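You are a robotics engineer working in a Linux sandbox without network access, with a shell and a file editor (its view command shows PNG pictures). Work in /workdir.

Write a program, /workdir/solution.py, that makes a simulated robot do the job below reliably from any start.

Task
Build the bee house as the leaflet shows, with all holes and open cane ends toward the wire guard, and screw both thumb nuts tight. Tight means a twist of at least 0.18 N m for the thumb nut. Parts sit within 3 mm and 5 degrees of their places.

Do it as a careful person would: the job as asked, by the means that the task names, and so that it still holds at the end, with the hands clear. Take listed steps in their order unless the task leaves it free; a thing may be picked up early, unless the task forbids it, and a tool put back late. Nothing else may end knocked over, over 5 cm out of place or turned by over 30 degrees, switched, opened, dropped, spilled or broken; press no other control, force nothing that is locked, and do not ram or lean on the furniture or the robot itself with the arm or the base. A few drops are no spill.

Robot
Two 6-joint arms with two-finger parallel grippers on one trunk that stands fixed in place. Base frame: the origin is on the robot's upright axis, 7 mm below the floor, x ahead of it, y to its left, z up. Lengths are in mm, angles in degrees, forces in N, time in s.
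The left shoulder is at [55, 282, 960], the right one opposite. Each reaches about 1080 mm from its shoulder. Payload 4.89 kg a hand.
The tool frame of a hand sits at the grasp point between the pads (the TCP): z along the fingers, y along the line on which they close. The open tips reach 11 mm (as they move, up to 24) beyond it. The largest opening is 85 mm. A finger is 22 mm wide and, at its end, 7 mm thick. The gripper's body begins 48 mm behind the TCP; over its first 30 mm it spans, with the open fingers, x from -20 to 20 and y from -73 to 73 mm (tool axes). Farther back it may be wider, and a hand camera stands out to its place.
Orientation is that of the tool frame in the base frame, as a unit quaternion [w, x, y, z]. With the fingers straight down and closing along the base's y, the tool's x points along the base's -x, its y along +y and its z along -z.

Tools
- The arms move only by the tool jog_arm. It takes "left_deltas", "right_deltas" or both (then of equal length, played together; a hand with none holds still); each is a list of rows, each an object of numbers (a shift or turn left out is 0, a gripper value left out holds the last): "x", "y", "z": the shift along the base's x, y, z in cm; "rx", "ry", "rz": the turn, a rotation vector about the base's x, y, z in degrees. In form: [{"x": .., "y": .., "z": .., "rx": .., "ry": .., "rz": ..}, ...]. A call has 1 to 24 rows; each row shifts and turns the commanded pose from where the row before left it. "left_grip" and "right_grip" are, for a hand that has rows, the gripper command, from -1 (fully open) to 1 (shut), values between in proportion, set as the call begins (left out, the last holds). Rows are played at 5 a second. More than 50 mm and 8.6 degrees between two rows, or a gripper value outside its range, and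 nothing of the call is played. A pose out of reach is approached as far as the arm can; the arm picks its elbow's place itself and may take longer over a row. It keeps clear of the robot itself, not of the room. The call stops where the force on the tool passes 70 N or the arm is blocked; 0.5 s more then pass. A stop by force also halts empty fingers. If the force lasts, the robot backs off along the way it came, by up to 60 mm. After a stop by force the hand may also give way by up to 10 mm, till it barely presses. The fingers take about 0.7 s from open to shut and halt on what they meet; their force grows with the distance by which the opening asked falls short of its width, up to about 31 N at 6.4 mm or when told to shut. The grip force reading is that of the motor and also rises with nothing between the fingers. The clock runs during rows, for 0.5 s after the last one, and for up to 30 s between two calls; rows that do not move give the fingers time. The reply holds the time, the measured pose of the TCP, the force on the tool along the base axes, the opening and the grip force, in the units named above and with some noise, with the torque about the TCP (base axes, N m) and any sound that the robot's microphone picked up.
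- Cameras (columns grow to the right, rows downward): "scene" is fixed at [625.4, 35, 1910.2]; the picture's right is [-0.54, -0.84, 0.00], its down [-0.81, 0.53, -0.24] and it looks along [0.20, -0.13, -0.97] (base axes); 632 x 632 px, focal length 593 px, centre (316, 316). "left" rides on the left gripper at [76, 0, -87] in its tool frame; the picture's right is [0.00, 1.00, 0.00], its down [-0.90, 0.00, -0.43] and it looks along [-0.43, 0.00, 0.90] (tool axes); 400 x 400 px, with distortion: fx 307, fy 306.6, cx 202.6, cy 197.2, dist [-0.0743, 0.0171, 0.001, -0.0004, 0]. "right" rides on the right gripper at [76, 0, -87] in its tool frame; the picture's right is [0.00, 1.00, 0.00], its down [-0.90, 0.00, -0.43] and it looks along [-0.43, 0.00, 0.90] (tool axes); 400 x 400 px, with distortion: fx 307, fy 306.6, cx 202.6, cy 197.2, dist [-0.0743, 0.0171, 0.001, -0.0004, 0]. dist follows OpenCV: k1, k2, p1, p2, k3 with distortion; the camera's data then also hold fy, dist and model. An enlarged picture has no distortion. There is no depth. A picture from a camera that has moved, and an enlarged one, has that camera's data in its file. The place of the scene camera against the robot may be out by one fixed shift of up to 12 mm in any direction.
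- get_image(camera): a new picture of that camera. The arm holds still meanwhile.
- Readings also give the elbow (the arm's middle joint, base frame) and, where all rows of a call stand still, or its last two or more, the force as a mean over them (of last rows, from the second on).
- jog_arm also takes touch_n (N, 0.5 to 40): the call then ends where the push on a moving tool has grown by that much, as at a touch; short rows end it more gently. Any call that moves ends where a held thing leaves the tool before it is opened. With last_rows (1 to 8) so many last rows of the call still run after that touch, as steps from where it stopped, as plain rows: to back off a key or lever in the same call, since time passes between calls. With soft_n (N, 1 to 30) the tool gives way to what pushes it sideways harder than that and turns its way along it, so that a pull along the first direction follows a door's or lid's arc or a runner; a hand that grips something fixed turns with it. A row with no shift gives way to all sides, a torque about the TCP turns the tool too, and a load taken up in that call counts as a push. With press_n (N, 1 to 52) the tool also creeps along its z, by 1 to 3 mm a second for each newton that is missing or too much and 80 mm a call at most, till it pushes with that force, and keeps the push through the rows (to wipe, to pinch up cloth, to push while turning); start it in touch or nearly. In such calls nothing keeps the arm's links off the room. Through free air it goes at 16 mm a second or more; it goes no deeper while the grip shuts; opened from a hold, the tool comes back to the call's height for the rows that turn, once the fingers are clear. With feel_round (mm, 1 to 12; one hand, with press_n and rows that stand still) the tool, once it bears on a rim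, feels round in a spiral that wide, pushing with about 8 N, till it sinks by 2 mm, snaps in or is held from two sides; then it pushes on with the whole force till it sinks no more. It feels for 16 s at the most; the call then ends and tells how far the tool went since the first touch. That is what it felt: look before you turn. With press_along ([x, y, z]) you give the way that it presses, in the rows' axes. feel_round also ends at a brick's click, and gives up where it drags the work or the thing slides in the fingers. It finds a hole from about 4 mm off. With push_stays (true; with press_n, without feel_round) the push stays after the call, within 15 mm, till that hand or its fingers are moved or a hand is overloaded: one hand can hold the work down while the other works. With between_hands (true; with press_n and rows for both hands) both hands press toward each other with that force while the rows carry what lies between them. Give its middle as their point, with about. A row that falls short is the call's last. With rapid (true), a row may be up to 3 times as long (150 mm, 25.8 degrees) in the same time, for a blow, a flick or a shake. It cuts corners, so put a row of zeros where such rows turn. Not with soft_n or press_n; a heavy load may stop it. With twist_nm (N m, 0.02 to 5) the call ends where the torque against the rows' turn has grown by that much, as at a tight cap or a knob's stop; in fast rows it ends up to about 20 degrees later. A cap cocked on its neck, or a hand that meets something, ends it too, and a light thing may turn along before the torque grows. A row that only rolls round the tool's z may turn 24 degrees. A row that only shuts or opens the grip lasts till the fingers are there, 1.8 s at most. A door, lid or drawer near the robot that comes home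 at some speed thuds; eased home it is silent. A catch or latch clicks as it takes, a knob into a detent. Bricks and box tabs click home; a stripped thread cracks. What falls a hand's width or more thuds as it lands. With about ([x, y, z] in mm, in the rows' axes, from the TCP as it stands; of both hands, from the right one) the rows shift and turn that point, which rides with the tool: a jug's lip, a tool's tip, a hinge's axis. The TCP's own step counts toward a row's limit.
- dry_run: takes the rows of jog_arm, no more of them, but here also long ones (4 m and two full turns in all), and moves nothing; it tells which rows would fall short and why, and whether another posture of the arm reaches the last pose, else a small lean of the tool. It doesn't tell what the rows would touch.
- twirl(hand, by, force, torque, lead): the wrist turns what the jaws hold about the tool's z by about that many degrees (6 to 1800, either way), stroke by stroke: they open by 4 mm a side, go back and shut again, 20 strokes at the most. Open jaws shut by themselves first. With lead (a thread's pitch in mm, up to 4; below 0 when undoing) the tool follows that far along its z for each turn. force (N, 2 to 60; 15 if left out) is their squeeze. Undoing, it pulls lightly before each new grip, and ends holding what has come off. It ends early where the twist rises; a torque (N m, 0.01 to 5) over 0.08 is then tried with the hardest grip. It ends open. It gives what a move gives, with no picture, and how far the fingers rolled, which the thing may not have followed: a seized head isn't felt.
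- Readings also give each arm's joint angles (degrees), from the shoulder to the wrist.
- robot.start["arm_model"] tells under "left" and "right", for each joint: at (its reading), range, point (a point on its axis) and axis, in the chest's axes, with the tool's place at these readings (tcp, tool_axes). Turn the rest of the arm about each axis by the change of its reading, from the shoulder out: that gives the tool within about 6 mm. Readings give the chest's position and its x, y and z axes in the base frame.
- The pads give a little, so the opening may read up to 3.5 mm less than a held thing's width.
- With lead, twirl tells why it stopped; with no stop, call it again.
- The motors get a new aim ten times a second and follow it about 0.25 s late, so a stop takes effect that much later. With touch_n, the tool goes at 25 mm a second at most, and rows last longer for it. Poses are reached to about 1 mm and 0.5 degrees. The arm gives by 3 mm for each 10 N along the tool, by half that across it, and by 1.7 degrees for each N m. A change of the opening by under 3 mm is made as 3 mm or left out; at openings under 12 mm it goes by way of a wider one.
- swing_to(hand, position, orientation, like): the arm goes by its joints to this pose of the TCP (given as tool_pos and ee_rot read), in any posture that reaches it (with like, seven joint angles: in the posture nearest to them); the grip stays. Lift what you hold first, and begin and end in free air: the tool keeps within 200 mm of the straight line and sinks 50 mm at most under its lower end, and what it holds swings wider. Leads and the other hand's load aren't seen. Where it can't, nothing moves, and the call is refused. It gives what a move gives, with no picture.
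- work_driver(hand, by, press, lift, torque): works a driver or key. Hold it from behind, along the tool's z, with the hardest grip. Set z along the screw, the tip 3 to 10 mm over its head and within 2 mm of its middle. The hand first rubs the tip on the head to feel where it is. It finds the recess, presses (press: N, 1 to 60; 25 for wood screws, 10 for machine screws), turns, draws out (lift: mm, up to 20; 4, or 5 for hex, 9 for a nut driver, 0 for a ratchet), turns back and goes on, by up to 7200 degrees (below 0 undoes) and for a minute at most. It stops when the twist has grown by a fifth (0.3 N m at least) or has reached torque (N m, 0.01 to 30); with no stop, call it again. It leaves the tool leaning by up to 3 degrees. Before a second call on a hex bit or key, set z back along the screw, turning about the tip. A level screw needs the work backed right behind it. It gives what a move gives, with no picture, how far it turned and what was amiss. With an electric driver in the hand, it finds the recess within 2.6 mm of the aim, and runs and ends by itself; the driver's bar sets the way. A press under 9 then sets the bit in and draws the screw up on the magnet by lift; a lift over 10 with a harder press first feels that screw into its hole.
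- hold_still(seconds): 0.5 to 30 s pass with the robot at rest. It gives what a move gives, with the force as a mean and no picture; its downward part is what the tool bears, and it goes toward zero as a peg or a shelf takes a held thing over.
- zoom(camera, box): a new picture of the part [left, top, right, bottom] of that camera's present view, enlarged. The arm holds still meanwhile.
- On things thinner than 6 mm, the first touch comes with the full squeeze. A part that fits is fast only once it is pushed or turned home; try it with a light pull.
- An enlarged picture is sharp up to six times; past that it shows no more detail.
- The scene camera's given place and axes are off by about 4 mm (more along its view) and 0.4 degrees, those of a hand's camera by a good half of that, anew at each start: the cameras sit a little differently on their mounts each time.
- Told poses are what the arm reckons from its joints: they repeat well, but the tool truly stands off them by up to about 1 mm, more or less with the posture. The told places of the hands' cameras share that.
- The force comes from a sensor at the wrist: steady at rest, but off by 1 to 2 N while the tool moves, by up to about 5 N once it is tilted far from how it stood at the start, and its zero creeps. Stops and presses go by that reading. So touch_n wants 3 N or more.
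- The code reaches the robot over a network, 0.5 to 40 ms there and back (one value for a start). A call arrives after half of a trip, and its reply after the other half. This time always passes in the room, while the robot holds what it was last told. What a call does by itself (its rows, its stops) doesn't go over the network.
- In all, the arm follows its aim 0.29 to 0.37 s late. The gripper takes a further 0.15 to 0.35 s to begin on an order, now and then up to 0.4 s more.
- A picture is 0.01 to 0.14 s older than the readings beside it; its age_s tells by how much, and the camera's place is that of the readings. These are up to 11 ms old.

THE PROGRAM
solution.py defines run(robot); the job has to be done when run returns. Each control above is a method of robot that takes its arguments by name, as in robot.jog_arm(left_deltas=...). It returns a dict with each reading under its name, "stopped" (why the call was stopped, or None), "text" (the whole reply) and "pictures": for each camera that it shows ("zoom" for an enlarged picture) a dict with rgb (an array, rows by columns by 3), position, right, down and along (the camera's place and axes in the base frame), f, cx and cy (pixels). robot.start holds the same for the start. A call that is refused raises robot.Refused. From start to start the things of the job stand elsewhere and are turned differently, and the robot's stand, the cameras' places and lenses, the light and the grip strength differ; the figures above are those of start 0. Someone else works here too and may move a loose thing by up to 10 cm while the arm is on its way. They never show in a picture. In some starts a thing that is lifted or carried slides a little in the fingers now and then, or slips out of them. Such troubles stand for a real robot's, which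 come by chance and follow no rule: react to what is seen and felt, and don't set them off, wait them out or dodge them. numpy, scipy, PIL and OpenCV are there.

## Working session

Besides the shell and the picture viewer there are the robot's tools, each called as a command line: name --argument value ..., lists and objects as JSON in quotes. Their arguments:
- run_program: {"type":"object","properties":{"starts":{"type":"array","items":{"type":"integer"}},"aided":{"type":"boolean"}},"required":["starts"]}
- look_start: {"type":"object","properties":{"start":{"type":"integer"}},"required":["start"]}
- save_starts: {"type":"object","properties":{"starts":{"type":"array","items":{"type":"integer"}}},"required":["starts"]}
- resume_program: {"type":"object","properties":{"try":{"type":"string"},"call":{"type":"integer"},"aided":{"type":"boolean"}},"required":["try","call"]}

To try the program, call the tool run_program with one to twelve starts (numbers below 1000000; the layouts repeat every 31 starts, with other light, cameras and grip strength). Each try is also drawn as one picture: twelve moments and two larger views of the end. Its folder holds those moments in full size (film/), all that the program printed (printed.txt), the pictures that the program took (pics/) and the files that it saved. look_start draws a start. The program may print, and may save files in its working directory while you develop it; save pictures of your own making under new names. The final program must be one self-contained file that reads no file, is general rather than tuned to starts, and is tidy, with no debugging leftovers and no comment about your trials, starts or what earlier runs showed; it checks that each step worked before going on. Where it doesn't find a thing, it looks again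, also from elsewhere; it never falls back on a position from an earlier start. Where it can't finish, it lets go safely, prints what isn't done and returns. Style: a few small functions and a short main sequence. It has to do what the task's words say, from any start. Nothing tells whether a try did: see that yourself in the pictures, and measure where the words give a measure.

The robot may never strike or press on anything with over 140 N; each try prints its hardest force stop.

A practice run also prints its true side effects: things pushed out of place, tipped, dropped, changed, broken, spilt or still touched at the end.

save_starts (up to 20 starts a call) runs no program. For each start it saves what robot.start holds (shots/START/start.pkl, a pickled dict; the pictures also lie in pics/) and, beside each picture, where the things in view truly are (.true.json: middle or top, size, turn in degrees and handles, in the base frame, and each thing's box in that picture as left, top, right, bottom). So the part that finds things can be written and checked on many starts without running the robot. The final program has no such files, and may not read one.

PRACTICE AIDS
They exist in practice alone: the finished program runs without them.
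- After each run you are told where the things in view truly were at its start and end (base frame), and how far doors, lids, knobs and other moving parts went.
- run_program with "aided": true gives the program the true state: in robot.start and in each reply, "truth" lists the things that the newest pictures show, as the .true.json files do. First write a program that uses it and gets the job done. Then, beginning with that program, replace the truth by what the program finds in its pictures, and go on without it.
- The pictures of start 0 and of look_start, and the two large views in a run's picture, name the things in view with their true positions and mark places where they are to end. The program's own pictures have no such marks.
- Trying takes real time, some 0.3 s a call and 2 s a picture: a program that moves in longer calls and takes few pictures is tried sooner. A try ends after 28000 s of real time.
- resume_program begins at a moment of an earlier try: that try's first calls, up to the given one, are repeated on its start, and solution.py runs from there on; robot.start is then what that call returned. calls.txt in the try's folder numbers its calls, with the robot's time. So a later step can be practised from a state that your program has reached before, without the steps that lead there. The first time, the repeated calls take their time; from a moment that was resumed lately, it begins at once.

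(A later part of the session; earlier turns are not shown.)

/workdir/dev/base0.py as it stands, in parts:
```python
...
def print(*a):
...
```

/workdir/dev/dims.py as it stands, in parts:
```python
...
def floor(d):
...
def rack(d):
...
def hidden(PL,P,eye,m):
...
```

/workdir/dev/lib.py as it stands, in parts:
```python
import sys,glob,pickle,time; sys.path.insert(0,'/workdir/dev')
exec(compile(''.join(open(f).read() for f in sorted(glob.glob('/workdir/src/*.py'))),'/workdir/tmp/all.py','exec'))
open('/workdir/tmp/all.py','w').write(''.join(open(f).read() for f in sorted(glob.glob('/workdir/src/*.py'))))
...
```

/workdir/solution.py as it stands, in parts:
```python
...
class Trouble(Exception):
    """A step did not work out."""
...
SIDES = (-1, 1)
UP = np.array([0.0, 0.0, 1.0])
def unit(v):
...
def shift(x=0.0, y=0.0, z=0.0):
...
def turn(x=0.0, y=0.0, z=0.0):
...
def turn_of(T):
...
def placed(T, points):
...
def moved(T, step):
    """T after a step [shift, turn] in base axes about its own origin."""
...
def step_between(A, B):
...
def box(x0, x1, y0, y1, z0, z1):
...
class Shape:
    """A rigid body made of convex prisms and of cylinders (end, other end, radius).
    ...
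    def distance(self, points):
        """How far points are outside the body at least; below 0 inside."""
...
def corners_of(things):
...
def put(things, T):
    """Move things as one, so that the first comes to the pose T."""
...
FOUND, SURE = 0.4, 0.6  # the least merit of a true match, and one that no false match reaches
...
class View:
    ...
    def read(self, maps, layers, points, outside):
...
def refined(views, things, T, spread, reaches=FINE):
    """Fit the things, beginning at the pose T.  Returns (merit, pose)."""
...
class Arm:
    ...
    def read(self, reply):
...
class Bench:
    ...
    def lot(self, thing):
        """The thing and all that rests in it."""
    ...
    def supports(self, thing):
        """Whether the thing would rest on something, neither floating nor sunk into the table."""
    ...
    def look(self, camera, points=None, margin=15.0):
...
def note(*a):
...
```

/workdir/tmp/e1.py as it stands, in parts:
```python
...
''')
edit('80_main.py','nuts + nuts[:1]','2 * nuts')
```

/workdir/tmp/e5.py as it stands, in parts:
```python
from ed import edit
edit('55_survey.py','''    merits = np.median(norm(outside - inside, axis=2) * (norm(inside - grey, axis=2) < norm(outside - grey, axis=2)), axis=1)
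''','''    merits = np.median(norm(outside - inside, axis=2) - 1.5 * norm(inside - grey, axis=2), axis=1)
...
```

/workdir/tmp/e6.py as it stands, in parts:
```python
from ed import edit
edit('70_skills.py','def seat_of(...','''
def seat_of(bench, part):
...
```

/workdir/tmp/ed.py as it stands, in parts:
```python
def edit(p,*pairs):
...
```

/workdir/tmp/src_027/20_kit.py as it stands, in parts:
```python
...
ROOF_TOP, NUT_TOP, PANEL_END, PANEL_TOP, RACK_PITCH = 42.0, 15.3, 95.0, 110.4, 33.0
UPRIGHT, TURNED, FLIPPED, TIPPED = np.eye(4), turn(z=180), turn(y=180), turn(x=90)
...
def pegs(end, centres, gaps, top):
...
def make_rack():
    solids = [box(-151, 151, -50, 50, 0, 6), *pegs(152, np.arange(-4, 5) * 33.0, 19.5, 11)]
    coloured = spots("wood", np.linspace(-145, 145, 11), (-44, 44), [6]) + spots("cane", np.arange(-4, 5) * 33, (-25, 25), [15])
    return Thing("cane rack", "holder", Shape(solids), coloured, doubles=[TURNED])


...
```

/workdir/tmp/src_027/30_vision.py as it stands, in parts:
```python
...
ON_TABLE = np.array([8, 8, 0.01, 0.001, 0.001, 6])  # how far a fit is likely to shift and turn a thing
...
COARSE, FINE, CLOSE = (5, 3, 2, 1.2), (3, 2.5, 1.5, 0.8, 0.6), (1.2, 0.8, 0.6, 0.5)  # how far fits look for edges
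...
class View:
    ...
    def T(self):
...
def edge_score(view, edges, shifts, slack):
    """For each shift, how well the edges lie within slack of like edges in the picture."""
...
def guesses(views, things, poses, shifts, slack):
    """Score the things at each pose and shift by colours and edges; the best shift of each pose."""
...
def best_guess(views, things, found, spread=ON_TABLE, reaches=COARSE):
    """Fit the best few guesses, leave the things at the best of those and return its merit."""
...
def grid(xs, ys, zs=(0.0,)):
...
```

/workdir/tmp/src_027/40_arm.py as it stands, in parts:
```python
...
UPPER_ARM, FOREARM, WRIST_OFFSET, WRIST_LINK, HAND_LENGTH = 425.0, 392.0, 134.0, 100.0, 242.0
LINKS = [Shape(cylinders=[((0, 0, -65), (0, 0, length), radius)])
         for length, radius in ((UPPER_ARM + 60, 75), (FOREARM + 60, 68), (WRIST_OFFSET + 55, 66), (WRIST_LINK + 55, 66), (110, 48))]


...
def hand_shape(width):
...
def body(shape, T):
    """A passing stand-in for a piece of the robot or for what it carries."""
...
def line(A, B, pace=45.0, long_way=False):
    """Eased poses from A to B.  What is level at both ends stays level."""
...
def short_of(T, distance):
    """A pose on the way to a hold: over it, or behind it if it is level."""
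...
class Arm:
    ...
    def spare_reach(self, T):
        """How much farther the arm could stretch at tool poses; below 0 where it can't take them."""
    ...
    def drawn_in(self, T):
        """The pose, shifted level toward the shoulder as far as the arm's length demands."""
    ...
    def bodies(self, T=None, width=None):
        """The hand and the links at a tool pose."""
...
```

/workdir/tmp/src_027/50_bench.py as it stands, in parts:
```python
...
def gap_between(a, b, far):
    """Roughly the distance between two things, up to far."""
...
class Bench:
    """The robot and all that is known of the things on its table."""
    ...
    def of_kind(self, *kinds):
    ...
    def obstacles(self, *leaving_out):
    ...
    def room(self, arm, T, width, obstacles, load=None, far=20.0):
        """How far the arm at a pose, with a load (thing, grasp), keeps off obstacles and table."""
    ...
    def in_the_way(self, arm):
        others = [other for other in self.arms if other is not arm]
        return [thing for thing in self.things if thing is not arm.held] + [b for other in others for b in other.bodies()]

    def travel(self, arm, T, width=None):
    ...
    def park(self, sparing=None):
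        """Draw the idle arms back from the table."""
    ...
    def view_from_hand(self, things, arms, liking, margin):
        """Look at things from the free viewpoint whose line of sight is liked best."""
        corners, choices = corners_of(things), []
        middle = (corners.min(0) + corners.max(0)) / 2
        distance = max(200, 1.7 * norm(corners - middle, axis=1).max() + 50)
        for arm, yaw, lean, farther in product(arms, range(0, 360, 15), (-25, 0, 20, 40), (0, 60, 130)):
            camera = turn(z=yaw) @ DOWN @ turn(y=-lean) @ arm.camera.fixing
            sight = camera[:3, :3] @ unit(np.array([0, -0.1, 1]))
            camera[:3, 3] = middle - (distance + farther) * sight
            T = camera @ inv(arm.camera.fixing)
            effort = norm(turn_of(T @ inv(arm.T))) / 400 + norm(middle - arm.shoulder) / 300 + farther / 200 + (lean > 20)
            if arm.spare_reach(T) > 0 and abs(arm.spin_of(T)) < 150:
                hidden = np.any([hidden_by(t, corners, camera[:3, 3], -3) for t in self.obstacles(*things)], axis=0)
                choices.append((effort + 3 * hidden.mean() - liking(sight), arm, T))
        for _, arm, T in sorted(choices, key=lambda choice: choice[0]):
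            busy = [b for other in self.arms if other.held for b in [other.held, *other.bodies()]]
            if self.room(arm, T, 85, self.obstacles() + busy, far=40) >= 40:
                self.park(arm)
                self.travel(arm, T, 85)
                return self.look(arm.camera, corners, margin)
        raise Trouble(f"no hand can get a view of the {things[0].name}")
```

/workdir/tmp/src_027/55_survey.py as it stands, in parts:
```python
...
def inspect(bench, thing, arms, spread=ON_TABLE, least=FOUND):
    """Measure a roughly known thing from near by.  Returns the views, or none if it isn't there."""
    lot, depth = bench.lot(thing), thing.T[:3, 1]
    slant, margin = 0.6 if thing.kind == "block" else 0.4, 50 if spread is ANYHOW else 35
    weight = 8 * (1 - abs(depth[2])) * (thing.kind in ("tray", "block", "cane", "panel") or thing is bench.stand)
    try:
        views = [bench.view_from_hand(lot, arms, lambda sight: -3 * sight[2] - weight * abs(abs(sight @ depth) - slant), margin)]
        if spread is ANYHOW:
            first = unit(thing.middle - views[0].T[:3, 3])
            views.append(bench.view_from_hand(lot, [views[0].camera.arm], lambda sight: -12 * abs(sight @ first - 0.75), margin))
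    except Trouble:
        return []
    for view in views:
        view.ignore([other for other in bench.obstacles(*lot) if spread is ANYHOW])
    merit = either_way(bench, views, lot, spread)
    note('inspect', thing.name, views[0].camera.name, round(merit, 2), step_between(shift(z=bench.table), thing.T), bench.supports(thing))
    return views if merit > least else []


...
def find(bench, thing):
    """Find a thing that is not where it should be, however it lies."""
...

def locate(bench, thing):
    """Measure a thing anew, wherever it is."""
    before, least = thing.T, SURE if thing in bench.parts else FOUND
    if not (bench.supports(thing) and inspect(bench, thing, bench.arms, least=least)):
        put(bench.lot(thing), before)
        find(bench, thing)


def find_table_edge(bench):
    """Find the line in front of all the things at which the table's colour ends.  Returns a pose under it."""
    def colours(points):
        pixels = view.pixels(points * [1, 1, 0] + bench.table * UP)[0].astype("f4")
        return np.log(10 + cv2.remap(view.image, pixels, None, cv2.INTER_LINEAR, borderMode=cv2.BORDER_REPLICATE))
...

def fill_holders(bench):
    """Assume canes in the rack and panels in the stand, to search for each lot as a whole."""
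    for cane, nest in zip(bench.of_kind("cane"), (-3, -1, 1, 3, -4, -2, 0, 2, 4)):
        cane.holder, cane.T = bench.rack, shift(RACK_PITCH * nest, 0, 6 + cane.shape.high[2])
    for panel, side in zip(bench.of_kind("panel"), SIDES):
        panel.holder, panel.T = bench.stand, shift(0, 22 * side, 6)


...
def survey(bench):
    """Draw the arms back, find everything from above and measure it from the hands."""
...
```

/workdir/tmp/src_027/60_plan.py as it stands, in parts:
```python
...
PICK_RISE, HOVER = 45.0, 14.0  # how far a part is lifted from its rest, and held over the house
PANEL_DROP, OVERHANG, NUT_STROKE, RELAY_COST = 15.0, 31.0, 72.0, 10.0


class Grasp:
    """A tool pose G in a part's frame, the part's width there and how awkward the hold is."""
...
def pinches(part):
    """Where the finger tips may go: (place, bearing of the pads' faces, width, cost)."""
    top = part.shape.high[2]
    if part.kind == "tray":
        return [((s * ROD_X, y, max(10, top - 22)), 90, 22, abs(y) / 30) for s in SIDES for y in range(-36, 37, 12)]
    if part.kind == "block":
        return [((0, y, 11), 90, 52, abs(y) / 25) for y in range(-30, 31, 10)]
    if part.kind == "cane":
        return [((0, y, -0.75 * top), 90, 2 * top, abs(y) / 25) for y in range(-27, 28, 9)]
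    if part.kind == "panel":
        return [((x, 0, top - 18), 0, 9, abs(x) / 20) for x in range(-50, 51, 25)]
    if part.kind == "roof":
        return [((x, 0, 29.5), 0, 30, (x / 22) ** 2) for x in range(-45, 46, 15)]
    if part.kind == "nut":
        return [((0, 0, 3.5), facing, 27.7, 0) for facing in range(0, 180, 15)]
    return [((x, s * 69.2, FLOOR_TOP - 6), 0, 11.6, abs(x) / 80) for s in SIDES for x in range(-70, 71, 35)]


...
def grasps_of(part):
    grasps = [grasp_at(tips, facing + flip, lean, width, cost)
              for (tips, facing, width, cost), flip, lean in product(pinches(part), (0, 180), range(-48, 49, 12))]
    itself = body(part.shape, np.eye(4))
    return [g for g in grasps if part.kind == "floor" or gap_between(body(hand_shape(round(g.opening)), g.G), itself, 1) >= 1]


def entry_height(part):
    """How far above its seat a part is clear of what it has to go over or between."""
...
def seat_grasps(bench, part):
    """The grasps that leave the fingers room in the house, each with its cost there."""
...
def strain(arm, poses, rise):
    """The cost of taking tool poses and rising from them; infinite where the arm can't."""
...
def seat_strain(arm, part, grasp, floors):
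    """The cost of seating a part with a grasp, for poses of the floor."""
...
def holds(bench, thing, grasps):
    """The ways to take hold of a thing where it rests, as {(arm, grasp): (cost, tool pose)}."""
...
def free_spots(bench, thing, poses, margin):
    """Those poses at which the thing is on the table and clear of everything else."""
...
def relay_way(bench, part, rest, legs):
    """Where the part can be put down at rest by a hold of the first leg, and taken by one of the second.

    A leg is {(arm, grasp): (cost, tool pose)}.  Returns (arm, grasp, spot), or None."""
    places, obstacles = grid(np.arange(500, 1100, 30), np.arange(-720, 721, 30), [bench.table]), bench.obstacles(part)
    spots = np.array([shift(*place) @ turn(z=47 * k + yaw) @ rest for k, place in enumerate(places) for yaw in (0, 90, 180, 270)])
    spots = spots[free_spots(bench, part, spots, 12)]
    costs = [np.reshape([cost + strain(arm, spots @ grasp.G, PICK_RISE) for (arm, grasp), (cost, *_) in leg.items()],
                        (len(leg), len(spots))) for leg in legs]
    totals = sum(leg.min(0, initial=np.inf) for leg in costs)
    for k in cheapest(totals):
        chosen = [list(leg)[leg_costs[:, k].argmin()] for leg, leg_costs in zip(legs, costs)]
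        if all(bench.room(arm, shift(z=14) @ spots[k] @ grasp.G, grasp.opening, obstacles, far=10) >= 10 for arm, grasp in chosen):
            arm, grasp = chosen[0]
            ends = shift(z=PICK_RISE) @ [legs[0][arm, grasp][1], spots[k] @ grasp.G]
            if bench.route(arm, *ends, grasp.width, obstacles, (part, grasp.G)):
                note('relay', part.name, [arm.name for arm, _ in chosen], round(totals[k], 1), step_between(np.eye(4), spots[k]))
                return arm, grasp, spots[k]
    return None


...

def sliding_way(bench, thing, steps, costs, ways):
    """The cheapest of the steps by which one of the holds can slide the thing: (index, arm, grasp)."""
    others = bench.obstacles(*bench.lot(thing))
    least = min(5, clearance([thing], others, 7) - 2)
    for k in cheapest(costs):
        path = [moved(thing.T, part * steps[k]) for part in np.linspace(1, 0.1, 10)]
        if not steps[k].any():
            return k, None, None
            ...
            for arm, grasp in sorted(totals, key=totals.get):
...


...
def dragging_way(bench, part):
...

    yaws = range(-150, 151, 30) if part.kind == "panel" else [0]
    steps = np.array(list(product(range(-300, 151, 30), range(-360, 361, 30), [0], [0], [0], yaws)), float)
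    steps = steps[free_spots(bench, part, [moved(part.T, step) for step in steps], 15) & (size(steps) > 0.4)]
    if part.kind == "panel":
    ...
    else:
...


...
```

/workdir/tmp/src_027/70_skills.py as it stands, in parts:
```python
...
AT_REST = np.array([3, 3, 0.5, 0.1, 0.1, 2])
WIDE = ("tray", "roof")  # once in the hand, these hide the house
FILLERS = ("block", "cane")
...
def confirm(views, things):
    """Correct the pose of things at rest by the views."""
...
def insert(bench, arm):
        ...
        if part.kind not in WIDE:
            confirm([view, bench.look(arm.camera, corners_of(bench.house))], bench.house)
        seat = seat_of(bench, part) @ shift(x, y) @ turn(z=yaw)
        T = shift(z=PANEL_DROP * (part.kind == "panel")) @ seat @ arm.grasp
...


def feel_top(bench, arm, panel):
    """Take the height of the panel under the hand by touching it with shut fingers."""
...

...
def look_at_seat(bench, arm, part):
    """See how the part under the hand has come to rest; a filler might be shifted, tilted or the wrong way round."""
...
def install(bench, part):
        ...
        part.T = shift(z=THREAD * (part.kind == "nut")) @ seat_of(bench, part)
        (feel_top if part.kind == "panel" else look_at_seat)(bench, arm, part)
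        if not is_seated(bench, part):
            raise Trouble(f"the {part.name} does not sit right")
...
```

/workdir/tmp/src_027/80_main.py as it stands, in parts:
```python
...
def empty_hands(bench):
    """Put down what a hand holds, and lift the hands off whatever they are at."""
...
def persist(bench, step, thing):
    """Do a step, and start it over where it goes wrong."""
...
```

View /workdir/tmp/a.png

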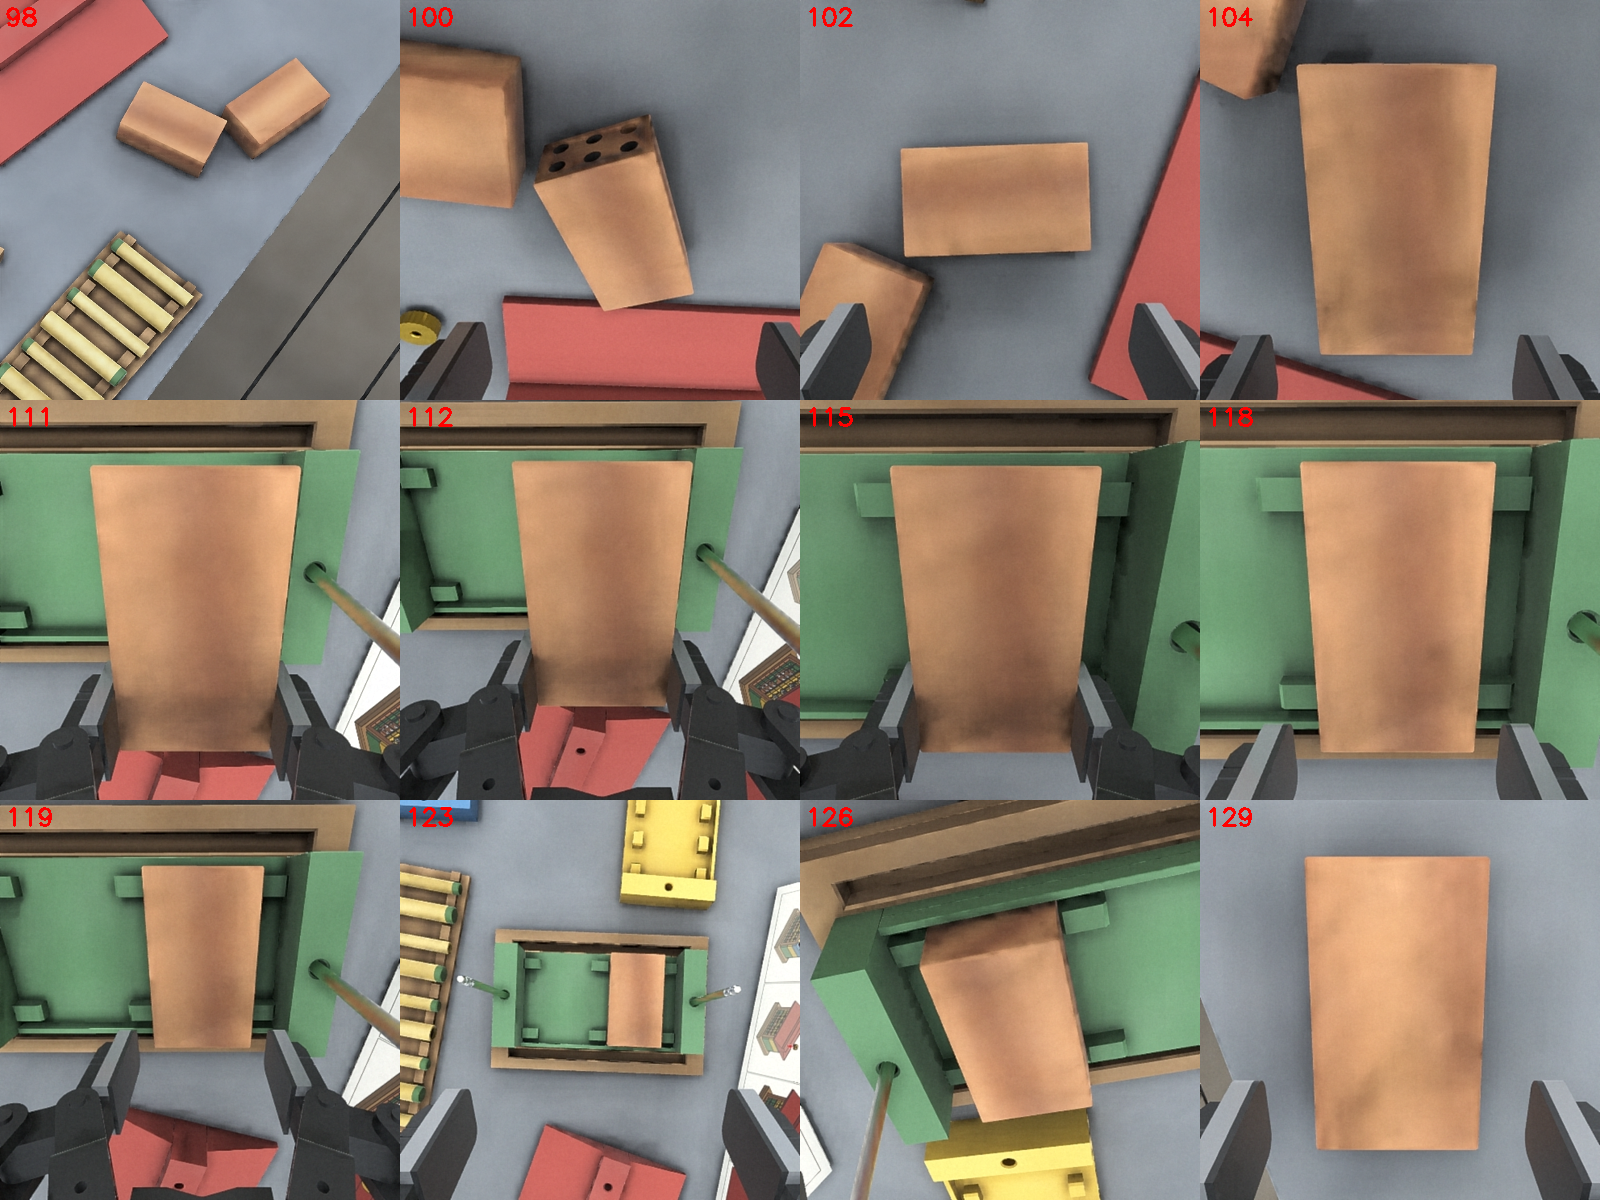

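```bash
cd /workdir/tmp && cat > c.py <<'E'
from ed import edit
edit('55_survey.py', 'def locate(...', '''def locate(bench, thing):
    """Measure a thing anew, wherever it is.  A view counts only if it was aimed at where the thing turns out to be."""
    before, least = thing.T, SURE if thing in bench.parts else FOUND
    for _ in range(2):
        aim = thing.middle
        if not (bench.supports(thing) and inspect(bench, thing, bench.arms, least=least)):
            break
        if norm(thing.middle - aim) < 20:
            return
    put(bench.lot(thing), before)
    find(bench, thing)
''')
edit('70_skills.py', 'def confirm(...', '''def confirm(views, things, least=FOUND):
    """Correct the pose of things at rest by the views.  A tray or cane must not fit better the other way round."""
    first, before = things[0], things[0].T
    if first.kind in ("tray", "cane"):
        least = max(least, refined(views, things, before @ first.doubles[1], AT_REST)[0])
    merit, _ = refined(views, things, before, AT_REST)
    note('confirm', first.name, round(merit, 2), step_between(before, first.T), round(least, 2))
    if merit < least:
        put(things, before)
        raise Trouble(f"the {first.name} is not where it was")
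''',
'''            confirm([view, bench.look(arm.camera, corners_of(bench.house))], bench.house)
        seat =''','''            least = FOUND / 2 if part.kind == "panel" else FOUND  # a panel leaves little of the house to be seen
            confirm([view, bench.look(arm.camera, corners_of(bench.house))], bench.house, least)
        seat =''')
E
cat ed.py; python c.py; cd ..; diff -r src tmp/src_027; dev/build.sh final; python -m pyflakes solution.py; python -m pycodestyle --max-line-length=140 solution.py | head; awk 'length>130' solution.py | wc -l; awk 'length>120' solution.py | wc -l; grep -n -B3 -A2 "^# ---" solution.py | head -80
```

```text
def edit(p,*pairs):
    p='/workdir/src/'+p; s=open(p).read()
    for a,b in zip(pairs[::2],pairs[1::2]):
        if '...' in a and a.count('\n')==0 and a.startswith(('def ','    def ')):
            i=s.index(a.split('...')[0]); ind=len(a)-len(a.lstrip())
            import re
            m=re.search(r'\n\n+(?= {0,%d}\S)'%ind,s[i:]); j=i+m.start() if m else len(s.rstrip('\n'))
            s=s[:i]+b.strip('\n')+s[j:] if b else s[:i].rstrip('\n')+s[j:]
        else:
            assert s.count(a)==1,(p,s.count(a),a); s=s.replace(a,b)
    open(p,'w').write(s)
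diff -r src/55_survey.py tmp/src_027/55_survey.py
76c76
<     """Measure a thing anew, wherever it is.  A view counts only if it was aimed at where the thing turns out to be."""
---
>     """Measure a thing anew, wherever it is."""
78,85c78,80
<     for _ in range(2):
<         aim = thing.middle
<         if not (bench.supports(thing) and inspect(bench, thing, bench.arms, least=least)):
<             break
<         if norm(thing.middle - aim) < 20:
<             return
<     put(bench.lot(thing), before)
<     find(bench, thing)
---
>     if not (bench.supports(thing) and inspect(bench, thing, bench.arms, least=least)):
>         put(bench.lot(thing), before)
>         find(bench, thing)
diff -r src/70_skills.py tmp/src_027/70_skills.py
24,28c24,26
< def confirm(views, things, least=FOUND):
<     """Correct the pose of things at rest by the views.  A tray or cane must not fit better the other way round."""
<     first, before = things[0], things[0].T
<     if first.kind in ("tray", "cane"):
<         least = max(least, refined(views, things, before @ first.doubles[1], AT_REST)[0])
---
> def confirm(views, things):
>     """Correct the pose of things at rest by the views."""
>     before = things[0].T
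30,31c28,29
<     note('confirm', first.name, round(merit, 2), step_between(before, first.T), round(least, 2))
<     if merit < least:
---
>     note('confirm', things[0].name, round(merit, 2), step_between(before, things[0].T))
>     if merit < FOUND:
33c31
<         raise Trouble(f"the {first.name} is not where it was")
---
>         raise Trouble(f"the {things[0].name} is not where it was")
218,219c216
<             least = FOUND / 2 if part.kind == "panel" else FOUND  # a panel leaves little of the house to be seen
<             confirm([view, bench.look(arm.camera, corners_of(bench.house))], bench.house, least)
---
>             confirm([view, bench.look(arm.camera, corners_of(bench.house))], bench.house)
1814 solution.py
8
41
23-    """A step did not work out."""
24-
25-
26:# ------------------------------------------------------------------------------------ geometry
27-
28-SIDES = (-1, 1)
--
155-        return edges[~self.hides(edges[:, :3], eye, -0.1)]
156-
157-
158:# ------------------------------------------------------------------------------------- the kit
159-# A part's frame is that of the finished house: x along the ridge, y toward the back panel, z up.
160-# Its origin is in the middle of the underside; that of a cane is in the middle of its axis.
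--
308-        part.seat = seat
309-    return [part for part, _ in seats]
310-
311:# -------------------------------------------------------------------------------------- vision
312-
313-ON_TABLE = np.array([8, 8, 0.01, 0.001, 0.001, 6])  # how far a fit is likely to shift and turn a thing
--
632-        keep_best(things, found)
633-    return best_guess(views, things, found, ANYHOW)
634-
635:# ---------------------------------------------------------------------------------------- arms
636-
637-DOWN = turn(y=180)
--
840-        return goal - self.T[:3, 3] @ way
841-
842-
843:# ------------------------------------------------------------------------------------ the bench
844-
845-def gap_between(a, b, far):
--
975-        raise Trouble(f"no hand can get a view of the {things[0].name}")
976-
977-
978:# -------------------------------------------------------------------------------------- survey
979-
980-def overviews(bench, place=None):
--
1175-    bench.mark_area()
1176-
1177-
1178:# ------------------------------------------------------------------------------------ planning
1179-
1180-PICK_RISE, HOVER = 45.0, 14.0  # how far a part is lifted from its rest, and held over the house
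--
1459-    raise Trouble("the thumb nut is out of reach")
1460-
1461-
1462:# -------------------------------------------------------------------------------------- skills
1463-
1464-AT_REST = np.array([3, 3, 0.5, 0.1, 0.1, 2])
--
1762-    raise Trouble("the thumb nut does not get tight")
1763-
1764-
1765:# ------------------------------------------------------------------------------------- the job
1766-
1767-def empty_hands(bench):
python3.13: No module named pyflakes
python3.13: No module named pycodestyle
```

```bash
cd /workdir && cat > dev/unused.py <<'E'
import ast,re,collections
s=open('/workdir/solution.py').read(); t=ast.parse(s)
loads=collections.Counter(n.id for n in ast.walk(t) if isinstance(n,ast.Name) and isinstance(n.ctx,ast.Load))
attrs=collections.Counter(n.attr for n in ast.walk(t) if isinstance(n,ast.Attribute) and isinstance(n.ctx,ast.Load))
for n in t.body:
    if isinstance(n,(ast.FunctionDef,ast.ClassDef)) and not loads[n.name]: print('unused',n.name)
    if isinstance(n,ast.Assign):
        for m in ast.walk(n):
            if isinstance(m,ast.Name) and isinstance(m.ctx,ast.Store) and not loads[m.id]: print('unused',m.id)
    if isinstance(n,(ast.Import,ast.ImportFrom)):
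        for a in n.names:
            if not loads[a.asname or a.name]: print('unused import',a.name)
    if isinstance(n,ast.ClassDef):
        for m in n.body:
            if isinstance(m,ast.FunctionDef) and not attrs[m.name] and m.name!='__init__': print('unused method',m.name)
for n in ast.walk(t):
    if isinstance(n,ast.Attribute) and isinstance(n.ctx,ast.Store) and not attrs[n.attr]: print('unused attr',n.attr)
    if isinstance(n,ast.FunctionDef):
        L={m.id for m in ast.walk(n) if isinstance(m,ast.Name) and isinstance(m.ctx,ast.Load)}
        for v in {m.id for m in ast.walk(n) if isinstance(m,ast.Name) and isinstance(m.ctx,ast.Store)}|{a.arg for a in n.args.args}:
            if v not in L and v not in('_','self'): print('unused local',n.name,v)
        if n.end_lineno-n.lineno>22: print('long',n.name,n.end_lineno-n.lineno)
E
python dev/unused.py; grep -v '^\s*note(' -H src/*.py | awk -F: '{l=length($0)-length($1)-1; if (l>120) print l" "$0}' | sed 's#src/##'
```

```text
unused run
long fit 23
unused local feel_top bench
122 20_kit.py:    coloured = spots("wood", (-20, 0, 20), (-39, -13, 13, 39), (0, 34)) + spots("wood", (-26, 26), (-35, 0, 35), (12, 22))
126 20_kit.py:    coloured = spots("wood", (-85, -45, 0, 45, 85), [0], (0, PANEL_TOP)) + spots("wood", (-89, 89), (-4.5, 4.5), (30, 55, 80))
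128 20_kit.py:    coloured = spots("wood", np.linspace(-145, 145, 11), (-44, 44), [6]) + spots("cane", np.arange(-4, 5) * 33, (-25, 25), [15])
125 30_vision.py:            weight = sight.found * sight.trust / (1 + (miss / (softness * sight.width)) ** 2) ** 2 / (1 + (0.4 / scale) ** 2)
123 30_vision.py:        tints = np.hstack([view.read(view.masks, colours, dots + shifts[:, None], 0.5) for view, _, dots, colours in seen])
121 30_vision.py:            score = tint[likely] ** 2 * sum(edge_score(view, edges, shifts[likely], slack) for view, edges, _, _ in seen)
128 30_vision.py:    places = grid(np.arange(400, 1300, step), np.arange(-830, 830, step), table + np.arange(0, 170 if stacked else 1, 2 * step))
132 30_vision.py:    span = 1 if first.kind == "nut" and abs(rest[2, 2]) > 0.5 else 180 if first.kind in ("roof", "floor", "tray", "holder") else 360
133 40_arm.py:         for length, radius in ((UPPER_ARM + 60, 75), (FOREARM + 60, 68), (WRIST_OFFSET + 55, 66), (WRIST_LINK + 55, 66), (110, 48))]
122 40_arm.py:        ends = [(self.shoulder + middle - first, elbow + middle - first), (elbow, first), (first, middle), (middle, last),
122 50_bench.py:                return [arm.drawn_in(T) for P, Q, way in legs if not np.allclose(P, Q) for T in line(P, Q, 42, way)] + [B]
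122 50_bench.py:        return [thing for thing in self.things if thing is not arm.held] + [b for other in others for b in other.bodies()]
122 50_bench.py:            effort = norm(turn_of(T @ inv(arm.T))) / 400 + norm(middle - arm.shoulder) / 300 + farther / 200 + (lean > 20)
129 55_survey.py:        views = [bench.view_from_hand(lot, arms, lambda sight: -3 * sight[2] - weight * abs(abs(sight @ depth) - slant), margin)]
129 55_survey.py:            views.append(bench.view_from_hand(lot, [views[0].camera.arm], lambda sight: -12 * abs(sight @ first - 0.75), margin))
124 55_survey.py:    lines = np.array([way @ shift((bench.area.corners @ way[:3, 0]).min() - gap) for way in ways for gap in range(-5, 145)])
128 55_survey.py:    nests, canes, shifts = set(range(-4, 5)), bench.of_kind("cane"), grid(range(-4, 5), range(-10, 11)) @ bench.rack.T[:3, :3].T
132 55_survey.py:        poses = [bench.rack.T @ shift(RACK_PITCH * nest, 0, 6 + cane.shape.high[2]) @ way for nest in nests for way in cane.doubles]
121 55_survey.py:        merit = best_guess(views, [cane], guesses(views, [cane], cane.T @ cane.doubles, shifts, 1.5), ON_TABLE / 4, FINE)
126 55_survey.py:            views += [bench.view_from_hand([thing], [arm], lambda sight: 3 * min(0.5, side * sight[1]), 12) for side in SIDES]
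127 55_survey.py:    things = [*bench.of_kind("roof", "floor"), bench.rack, *bench.of_kind("tray"), bench.stand, *bench.of_kind("block", "nut")]
126 60_plan.py:    return [g for g in grasps if part.kind == "floor" or gap_between(body(hand_shape(round(g.opening)), g.G), itself, 1) >= 1]
126 60_plan.py:    return np.max([seat_strain(arm, nut, Grasp(turn(z=s * NUT_STROKE / 2) @ grasp.G, 0), floors) for s in (-1, 0, 1)], axis=0)
124 60_plan.py:                rooms = (bench.room(arm, short_of(T, gap), grasp.opening, obstacles, far=1.2) for gap in (0, 22, PICK_RISE))
130 60_plan.py:    spots = np.array([shift(*place) @ turn(z=47 * k + yaw) @ rest for k, place in enumerate(places) for yaw in (0, 90, 180, 270)])
131 60_plan.py:        if all(bench.room(arm, shift(z=14) @ spots[k] @ grasp.G, grasp.opening, obstacles, far=10) >= 10 for arm, grasp in chosen):
125 60_plan.py:        pickups, effort = holds(bench, part, seat_grasps(bench, part)), turning_strain if part.kind == "nut" else seat_strain
122 60_plan.py:        total += np.min([cost + pickups.get((arm, grasp), [RELAY_COST + grasp.cost])[0] + effort(arm, part, grasp, floors)
131 60_plan.py:    steps = np.array(list(product(range(-88, 12, 11), range(-88, 89, 22), [0], [0], [0], np.arange(-84, 85, 12).repeat(2))), float)
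124 60_plan.py:    costs = np.min([grasp.cost + strain(arm, poses @ grasp.G, PICK_RISE) for grasp in grasps_of(roof)], axis=0) + pulls / 50
124 60_plan.py:    top = max(column[part.shape.distance(placed(inv(part.T), column)) < 1], key=lambda point: point[2], default=part.middle)
128 60_plan.py:            found = [step_between(panel.T, T @ twin) * [1, 1, 0, 0, 0, 1] for twin in panel.twins if (panel.T @ twin)[2, 1] > 0]
136 60_plan.py:        costs = np.min([abs(norm((part.middle - arm.shoulder + steps[:, :3])[:, :2], axis=1) - 720) for arm in bench.arms], axis=0) / 30
122 60_plan.py:        poses = np.array([bench.floor.T @ nut.seat @ turn(z=s * NUT_STROKE) @ grasp.G for s in np.linspace(-0.5, 0.5, 7)])
127 60_plan.py:        if (arm.spare_reach(poses) > 0).all() and all(bench.room(arm, T, 40, bench.obstacles(nut), far=1) >= 1 for T in poses):
121 70_skills.py:    error = step_between(np.eye(4), inv(part.T @ grasp.G) @ arm.T) * [1, 0, 1, 0, 1, 0]  # the jaws have centred the part
128 70_skills.py:    path = [shift(*(radius * (UPRIGHT - turn(z=45 * k))[:2, 0])) @ moved(part.T, step * k / count) for k in range(1, count + 1)]
125 70_skills.py:    view = bench.view_from_hand([panel, *bench.house], [other], lambda sight: 9 * min(0.75, abs(sight @ panel.T[:3, 1])), 15)
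132 70_skills.py:    shifts = grid(drift * np.linspace(-2.5, 2.5, 15), [0], range(-26, 9)) @ np.array([unit(np.cross(arm.T[:3, 1], UP)), 0 * UP, UP])
124 70_skills.py:    bases = [base for base in bench.parts[:bench.parts.index(part)] if base.kind in WIDE and part.kind in (*FILLERS, "nut")]
133 70_skills.py:        if arm.spare_reach(shift(z=entry_height(part)) @ T) < -5 or bench.room(arm, T, arm.width, bench.obstacles(), far=0.1) < -1.5:
```

```bash
cd /workdir/tmp && cat > c.py <<'E'
from ed import edit
edit('20_kit.py',
'''    coloured = spots("wood", (-20, 0, 20), (-39, -13, 13, 39), (0, 34)) + spots("wood", (-26, 26), (-35, 0, 35), (12, 22))
''','''    coloured = spots("wood", (-20, 0, 20), (-39, -13, 13, 39), (0, 34))
    coloured += spots("wood", (-26, 26), (-35, 0, 35), (12, 22))
''',
'''    coloured = spots("wood", (-85, -45, 0, 45, 85), [0], (0, PANEL_TOP)) + spots("wood", (-89, 89), (-4.5, 4.5), (30, 55, 80))
''','''    coloured = spots("wood", (-85, -45, 0, 45, 85), [0], (0, PANEL_TOP))
    coloured += spots("wood", (-89, 89), (-4.5, 4.5), (30, 55, 80))
''',
'''    solids = [box(-151, 151, -50, 50, 0, 6), *pegs(152, np.arange(-4, 5) * 33.0, 19.5, 11)]
    coloured = spots("wood", np.linspace(-145, 145, 11), (-44, 44), [6]) + spots("cane", np.arange(-4, 5) * 33, (-25, 25), [15])
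''','''    nests = np.arange(-4, 5) * RACK_PITCH
    solids = [box(-151, 151, -50, 50, 0, 6), *pegs(152, nests, 19.5, 11)]
    coloured = spots("wood", np.linspace(-145, 145, 11), (-44, 44), [6]) + spots("cane", nests, (-25, 25), [15])
''')
edit('30_vision.py',
'''            weight = sight.found * sight.trust / (1 + (miss / (softness * sight.width)) ** 2) ** 2 / (1 + (0.4 / scale) ** 2)
''','''            doubt = (1 + (miss / (softness * sight.width)) ** 2) ** 2 * (1 + (0.4 / scale) ** 2)
            weight = sight.found * sight.trust / doubt
''',
'''        tints = np.hstack([view.read(view.masks, colours, dots + shifts[:, None], 0.5) for view, _, dots, colours in seen])
''','''        tints = np.hstack([view.read(view.masks, colours, dots + shifts[:, None], 0.5)
                           for view, _, dots, colours in seen])
''',
'''            score = tint[likely] ** 2 * sum(edge_score(view, edges, shifts[likely], slack) for view, edges, _, _ in seen)
''','''            by_edges = sum(edge_score(view, edges, shifts[likely], slack) for view, edges, _, _ in seen)
            score = tint[likely] ** 2 * by_edges
''',
'''    places = grid(np.arange(400, 1300, step), np.arange(-830, 830, step), table + np.arange(0, 170 if stacked else 1, 2 * step))
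''','''    heights = table + np.arange(0, 170 if stacked else 1, 2 * step)
    places = grid(np.arange(400, 1300, step), np.arange(-830, 830, step), heights)
''',
'''    span = 1 if first.kind == "nut" and abs(rest[2, 2]) > 0.5 else 180 if first.kind in ("roof", "floor", "tray", "holder") else 360
''','''    span = 180 if first.kind in ("roof", "floor", "tray", "holder") else 360
    if first.kind == "nut" and abs(rest[2, 2]) > 0.5:
        span = 1
''')
edit('40_arm.py',
'''LINKS = [Shape(cylinders=[((0, 0, -65), (0, 0, length), radius)])
         for length, radius in ((UPPER_ARM + 60, 75), (FOREARM + 60, 68), (WRIST_OFFSET + 55, 66), (WRIST_LINK + 55, 66), (110, 48))]
''','''LINK_SIZES = (UPPER_ARM + 60, 75), (FOREARM + 60, 68), (WRIST_OFFSET + 55, 66), (WRIST_LINK + 55, 66), (110, 48)
LINKS = [Shape(cylinders=[((0, 0, -65), (0, 0, length), radius)]) for length, radius in LINK_SIZES]
''',
'''        ends = [(self.shoulder + middle - first, elbow + middle - first), (elbow, first), (first, middle), (middle, last),
                (last, T[:3, 3])]
''','''        ends = [(self.shoulder + middle - first, elbow + middle - first), (elbow, first), (first, middle),
                (middle, last), (last, T[:3, 3])]
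''')
edit('50_bench.py',
'''                return [arm.drawn_in(T) for P, Q, way in legs if not np.allclose(P, Q) for T in line(P, Q, 42, way)] + [B]
''','''                poses = [T for P, Q, way in legs if not np.allclose(P, Q) for T in line(P, Q, 42, way)]
                return [arm.drawn_in(T) for T in poses] + [B]
''',
'''        others = [other for other in self.arms if other is not arm]
        return [thing for thing in self.things if thing is not arm.held] + [b for other in others for b in other.bodies()]
''','''        other_arm = [b for other in self.arms if other is not arm for b in other.bodies()]
        return [thing for thing in self.things if thing is not arm.held] + other_arm
''',
'''            effort = norm(turn_of(T @ inv(arm.T))) / 400 + norm(middle - arm.shoulder) / 300 + farther / 200 + (lean > 20)
''','''            effort = norm(turn_of(T @ inv(arm.T))) / 400 + norm(middle - arm.shoulder) / 300 + farther / 200
''','''(effort + 3 * hidden.mean()''','''(effort + (lean > 20) + 3 * hidden.mean()''')
edit('55_survey.py',
'''    lot, depth = bench.lot(thing), thing.T[:3, 1]
''','''    def showing_an_end(sight):
        return -3 * sight[2] - weight * abs(abs(sight @ depth) - slant)

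    def from_another_side(sight):
        return -12 * abs(sight @ unit(thing.middle - views[0].T[:3, 3]) - 0.75)

    lot, depth = bench.lot(thing), thing.T[:3, 1]
''',
'''lambda sight: -3 * sight[2] - weight * abs(abs(sight @ depth) - slant), margin''','''showing_an_end, margin''',
'''            first = unit(thing.middle - views[0].T[:3, 3])
''','',
'''lambda sight: -12 * abs(sight @ first - 0.75)''','from_another_side',
'''    lines = np.array([way @ shift((bench.area.corners @ way[:3, 0]).min() - gap) for way in ways for gap in range(-5, 145)])
''','''    lines = np.array([way @ shift((bench.area.corners @ way[:3, 0]).min() - gap)
                      for way in ways for gap in range(-5, 145)])
''',
'''    nests, canes, shifts = set(range(-4, 5)), bench.of_kind("cane"), grid(range(-4, 5), range(-10, 11)) @ bench.rack.T[:3, :3].T
''','''    def best_of(poses):
        return best_guess(views, [cane], guesses(views, [cane], poses, shifts, 1.5), ON_TABLE / 4, FINE)

    nests, canes = set(range(-4, 5)), bench.of_kind("cane")
    shifts = grid(range(-4, 5), range(-10, 11)) @ bench.rack.T[:3, :3].T
''',
'''        poses = [bench.rack.T @ shift(RACK_PITCH * nest, 0, 6 + cane.shape.high[2]) @ way for nest in nests for way in cane.doubles]
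        best_guess(views, [cane], guesses(views, [cane], poses, shifts, 1.5), ON_TABLE / 4, FINE)
        merit = best_guess(views, [cane], guesses(views, [cane], cane.T @ cane.doubles, shifts, 1.5), ON_TABLE / 4, FINE)
''','''        best_of([bench.rack.T @ in_rack(cane, nest) @ way for nest in nests for way in cane.doubles])
        merit = best_of(cane.T @ cane.doubles)
''',
'''def fill_holders(bench):''','''def in_rack(cane, nest):
    return shift(RACK_PITCH * nest, 0, 6 + cane.shape.high[2])


def fill_holders(bench):''',
'''bench.rack, shift(RACK_PITCH * nest, 0, 6 + cane.shape.high[2])''','''bench.rack, in_rack(cane, nest)''',
'''            views += [bench.view_from_hand([thing], [arm], lambda sight: 3 * min(0.5, side * sight[1]), 12) for side in SIDES]
''','''            for side in SIDES:
                views.append(bench.view_from_hand([thing], [arm], lambda sight: 3 * min(0.5, side * sight[1]), 12))
''',
'''    things = [*bench.of_kind("roof", "floor"), bench.rack, *bench.of_kind("tray"), bench.stand, *bench.of_kind("block", "nut")]
''','''    things = [*bench.of_kind("roof", "floor"), bench.rack, *bench.of_kind("tray"), bench.stand,
              *bench.of_kind("block", "nut")]
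''')
edit('60_plan.py',
'''    itself = body(part.shape, np.eye(4))
    return [g for g in grasps if part.kind == "floor" or gap_between(body(hand_shape(round(g.opening)), g.G), itself, 1) >= 1]
''','''    if part.kind == "floor":  # one finger goes into a slot
        return grasps
    itself = body(part.shape, np.eye(4))
    return [g for g in grasps if gap_between(body(hand_shape(round(g.opening)), g.G), itself, 1) >= 1]
''',
'''    return np.max([seat_strain(arm, nut, Grasp(turn(z=s * NUT_STROKE / 2) @ grasp.G, 0), floors) for s in (-1, 0, 1)], axis=0)
''','''    swung = [Grasp(turn(z=s * NUT_STROKE / 2) @ grasp.G, grasp.width) for s in (-1, 0, 1)]
    return np.max([seat_strain(arm, nut, g, floors) for g in swung], axis=0)
''',
'''                rooms = (bench.room(arm, short_of(T, gap), grasp.opening, obstacles, far=1.2) for gap in (0, 22, PICK_RISE))
''','''                approach = [short_of(T, gap) for gap in (0, 22, PICK_RISE)]
                rooms = (bench.room(arm, pose, grasp.opening, obstacles, far=1.2) for pose in approach)
''',
'''    places, obstacles = grid(np.arange(500, 1100, 30), np.arange(-720, 721, 30), [bench.table]), bench.obstacles(part)
    spots = np.array([shift(*place) @ turn(z=47 * k + yaw) @ rest for k, place in enumerate(places) for yaw in (0, 90, 180, 270)])
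    spots = spots[free_spots(bench, part, spots, 12)]
    costs = [np.reshape([cost + strain(arm, spots @ grasp.G, PICK_RISE) for (arm, grasp), (cost, *_) in leg.items()],
                        (len(leg), len(spots))) for leg in legs]
''','''    places, obstacles = grid(np.arange(500, 1100, 30), np.arange(-720, 721, 30), [bench.table]), bench.obstacles(part)
    poses = np.array([shift(*place) @ turn(z=47 * k + yaw) @ rest
                      for k, place in enumerate(places) for yaw in (0, 90, 180, 270)])
    poses = poses[free_spots(bench, part, poses, 12)]
    costs = [np.reshape([cost + strain(arm, poses @ grasp.G, PICK_RISE) for (arm, grasp), (cost, *_) in leg.items()],
                        (len(leg), len(poses))) for leg in legs]
''',
'''        if all(bench.room(arm, shift(z=14) @ spots[k] @ grasp.G, grasp.opening, obstacles, far=10) >= 10 for arm, grasp in chosen):
''','''        over = shift(z=14) @ poses[k]
        if all(bench.room(arm, over @ grasp.G, grasp.opening, obstacles, far=10) >= 10 for arm, grasp in chosen):
''',
'''[1], spots[k] @ grasp.G]''','''[1], poses[k] @ grasp.G]''','''np.eye(4), spots[k]))''','''np.eye(4), poses[k]))''','return arm, grasp, spots[k]','return arm, grasp, poses[k]',
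'''        pickups, effort = holds(bench, part, seat_grasps(bench, part)), turning_strain if part.kind == "nut" else seat_strain
        total += np.min([cost + pickups.get((arm, grasp), [RELAY_COST + grasp.cost])[0] + effort(arm, part, grasp, floors)
                         for arm in bench.arms for grasp, cost in seat_grasps(bench, part).items()], axis=0)
''','''        pickups = holds(bench, part, seat_grasps(bench, part))
        effort = turning_strain if part.kind == "nut" else seat_strain
        total += np.min([cost + pickups.get((arm, g), [RELAY_COST + g.cost])[0] + effort(arm, part, g, floors)
                         for arm in bench.arms for g, cost in seat_grasps(bench, part).items()], axis=0)
''',
'''    steps = np.array(list(product(range(-88, 12, 11), range(-88, 89, 22), [0], [0], [0], np.arange(-84, 85, 12).repeat(2))), float)
''','''    steps = level_steps(range(-88, 12, 11), range(-88, 89, 22), np.arange(-84, 85, 12).repeat(2))
''',
'''    steps = np.array(list(product(range(-300, 151, 30), range(-360, 361, 30), [0], [0], [0], yaws)), float)
''','''    steps = level_steps(range(-300, 151, 30), range(-360, 361, 30), yaws)
''',
'''def sliding_way(''','''def level_steps(xs, ys, yaws):
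    return np.array([(x, y, 0, 0, 0, yaw) for x, y, yaw in product(xs, ys, yaws)], float)


def sliding_way(''',
'''    costs = np.min([grasp.cost + strain(arm, poses @ grasp.G, PICK_RISE) for grasp in grasps_of(roof)], axis=0) + pulls / 50
''','''    costs = np.min([g.cost + strain(arm, poses @ g.G, PICK_RISE) for g in grasps_of(roof)], axis=0) + pulls / 50
''',
'''    top = max(column[part.shape.distance(placed(inv(part.T), column)) < 1], key=lambda point: point[2], default=part.middle)
''','''    within = column[part.shape.distance(placed(inv(part.T), column)) < 1]
    top = max(within, key=lambda point: point[2], default=part.middle)
''',
'''            found = [step_between(panel.T, T @ twin) * [1, 1, 0, 0, 0, 1] for twin in panel.twins if (panel.T @ twin)[2, 1] > 0]
''','''            found = [step_between(panel.T, T @ twin) * [1, 1, 0, 0, 0, 1]
                     for twin in panel.twins if (panel.T @ twin)[2, 1] > 0]
''',
'''        costs = np.min([abs(norm((part.middle - arm.shoulder + steps[:, :3])[:, :2], axis=1) - 720) for arm in bench.arms], axis=0) / 30
''','''        spans = [norm((part.middle - arm.shoulder + steps[:, :3])[:, :2], axis=1) for arm in bench.arms]
        costs = abs(np.array(spans) - EASY_REACH).min(0) / 30
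''',
'''PANEL_DROP, OVERHANG, NUT_STROKE, RELAY_COST = 15.0, 31.0, 72.0, 10.0
''','''PANEL_DROP = 15.0  # how far over its seat a panel is let go, as the fingers have no room lower down
OVERHANG = 31.0  # how far a flat panel has to stand over the table's edge to be gripped
NUT_STROKE, EASY_REACH, RELAY_COST = 72.0, 720.0, 10.0
''',
'''        poses = np.array([bench.floor.T @ nut.seat @ turn(z=s * NUT_STROKE) @ grasp.G for s in np.linspace(-0.5, 0.5, 7)])
        if (arm.spare_reach(poses) > 0).all() and all(bench.room(arm, T, 40, bench.obstacles(nut), far=1) >= 1 for T in poses):
''','''        poses = bench.floor.T @ nut.seat @ [turn(z=s * NUT_STROKE) for s in np.linspace(-0.5, 0.5, 7)] @ grasp.G
        if all(arm.spare_reach(T) > 0 and bench.room(arm, T, 40, bench.obstacles(nut), far=1) >= 1 for T in poses):
''')
edit('70_skills.py',
'''    error = step_between(np.eye(4), inv(part.T @ grasp.G) @ arm.T) * [1, 0, 1, 0, 1, 0]  # the jaws have centred the part
''','''    error = step_between(np.eye(4), inv(part.T @ grasp.G) @ arm.T) * [1, 0, 1, 0, 1, 0]  # the jaws centre the part
''',
'''    path = [shift(*(radius * (UPRIGHT - turn(z=45 * k))[:2, 0])) @ moved(part.T, step * k / count) for k in range(1, count + 1)]
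''','''    path = [shift(*(radius * (UPRIGHT - turn(z=45 * k))[:2, 0])) @ moved(part.T, step * k / count)
            for k in range(1, count + 1)]
''',
'''    view = bench.view_from_hand([panel, *bench.house], [other], lambda sight: 9 * min(0.75, abs(sight @ panel.T[:3, 1])), 15)
''','''    face = panel.T[:3, 1]
    view = bench.view_from_hand([panel, *bench.house], [other], lambda sight: 9 * min(0.75, abs(sight @ face)), 15)
''',
'''    shifts = grid(drift * np.linspace(-2.5, 2.5, 15), [0], range(-26, 9)) @ np.array([unit(np.cross(arm.T[:3, 1], UP)), 0 * UP, UP])
''','''    pad_plane = np.array([unit(np.cross(arm.T[:3, 1], UP)), 0 * UP, UP])
    shifts = grid(drift * np.linspace(-2.5, 2.5, 15), [0], range(-26, 9)) @ pad_plane
''',
'''    bases = [base for base in bench.parts[:bench.parts.index(part)] if base.kind in WIDE and part.kind in (*FILLERS, "nut")]
    return (bases[-1].T @ inv(bases[-1].seat) if bases else bench.floor.T) @ part.seat
''','''    if part.kind not in (*FILLERS, "nut"):
        return bench.floor.T @ part.seat
    base = [other for other in bench.parts[:bench.parts.index(part)] if other.kind in WIDE][-1]
    return base.T @ inv(base.seat) @ part.seat
''',
'''        if arm.spare_reach(shift(z=entry_height(part)) @ T) < -5 or bench.room(arm, T, arm.width, bench.obstacles(), far=0.1) < -1.5:
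''','''        if (arm.spare_reach(shift(z=entry_height(part)) @ T) < -5
                or bench.room(arm, T, arm.width, bench.obstacles(), far=0.1) < -1.5):
''',
'def feel_top(bench, arm, panel)','def feel_top(arm, panel)',
'''        (feel_top if part.kind == "panel" else look_at_seat)(bench, arm, part)
''','''        if part.kind == "panel":
            feel_top(arm, part)
        else:
            look_at_seat(bench, arm, part)
''')
edit('80_main.py','def run(...','''def give_up(bench, reason, steps):
    """Tell what is left undone, and let go safely."""
    print(f"Stopping, as {reason}. Not done:", ", ".join(f"{step.__name__} {thing.name}" for step, thing in steps))
    with suppress(Exception):
        empty_hands(bench)
        bench.park()


def run(robot):
    bench = Bench(robot)
    nuts = 2 * bench.of_kind("nut")  # twice round, as tightening one may ease the other
    steps = [(place_floor, bench.floor), *product([install], bench.parts), *product([tighten], nuts)]
    try:
        survey(bench)
        while steps:
            persist(bench, *steps[0])
            steps.pop(0)
        bench.park()
        print("The bee house is built and both thumb nuts are tight.")
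    except Exception as trouble:
        give_up(bench, trouble, steps)
''')
import glob
for f in sorted(glob.glob('/workdir/src/*.py')):
    s=open(f).read().strip('\n')+'\n'
    open(f,'w').write(s if '10_' in f else '\n\n'+s)
E
python c.py; cd ..; dev/build.sh final; python dev/unused.py; awk 'length>120' solution.py; grep -n -i -E "start [0-9]|trial|debug|earlier|pickle|open\(" solution.py
```

```text
1871 solution.py
unused run
long fit 24
```

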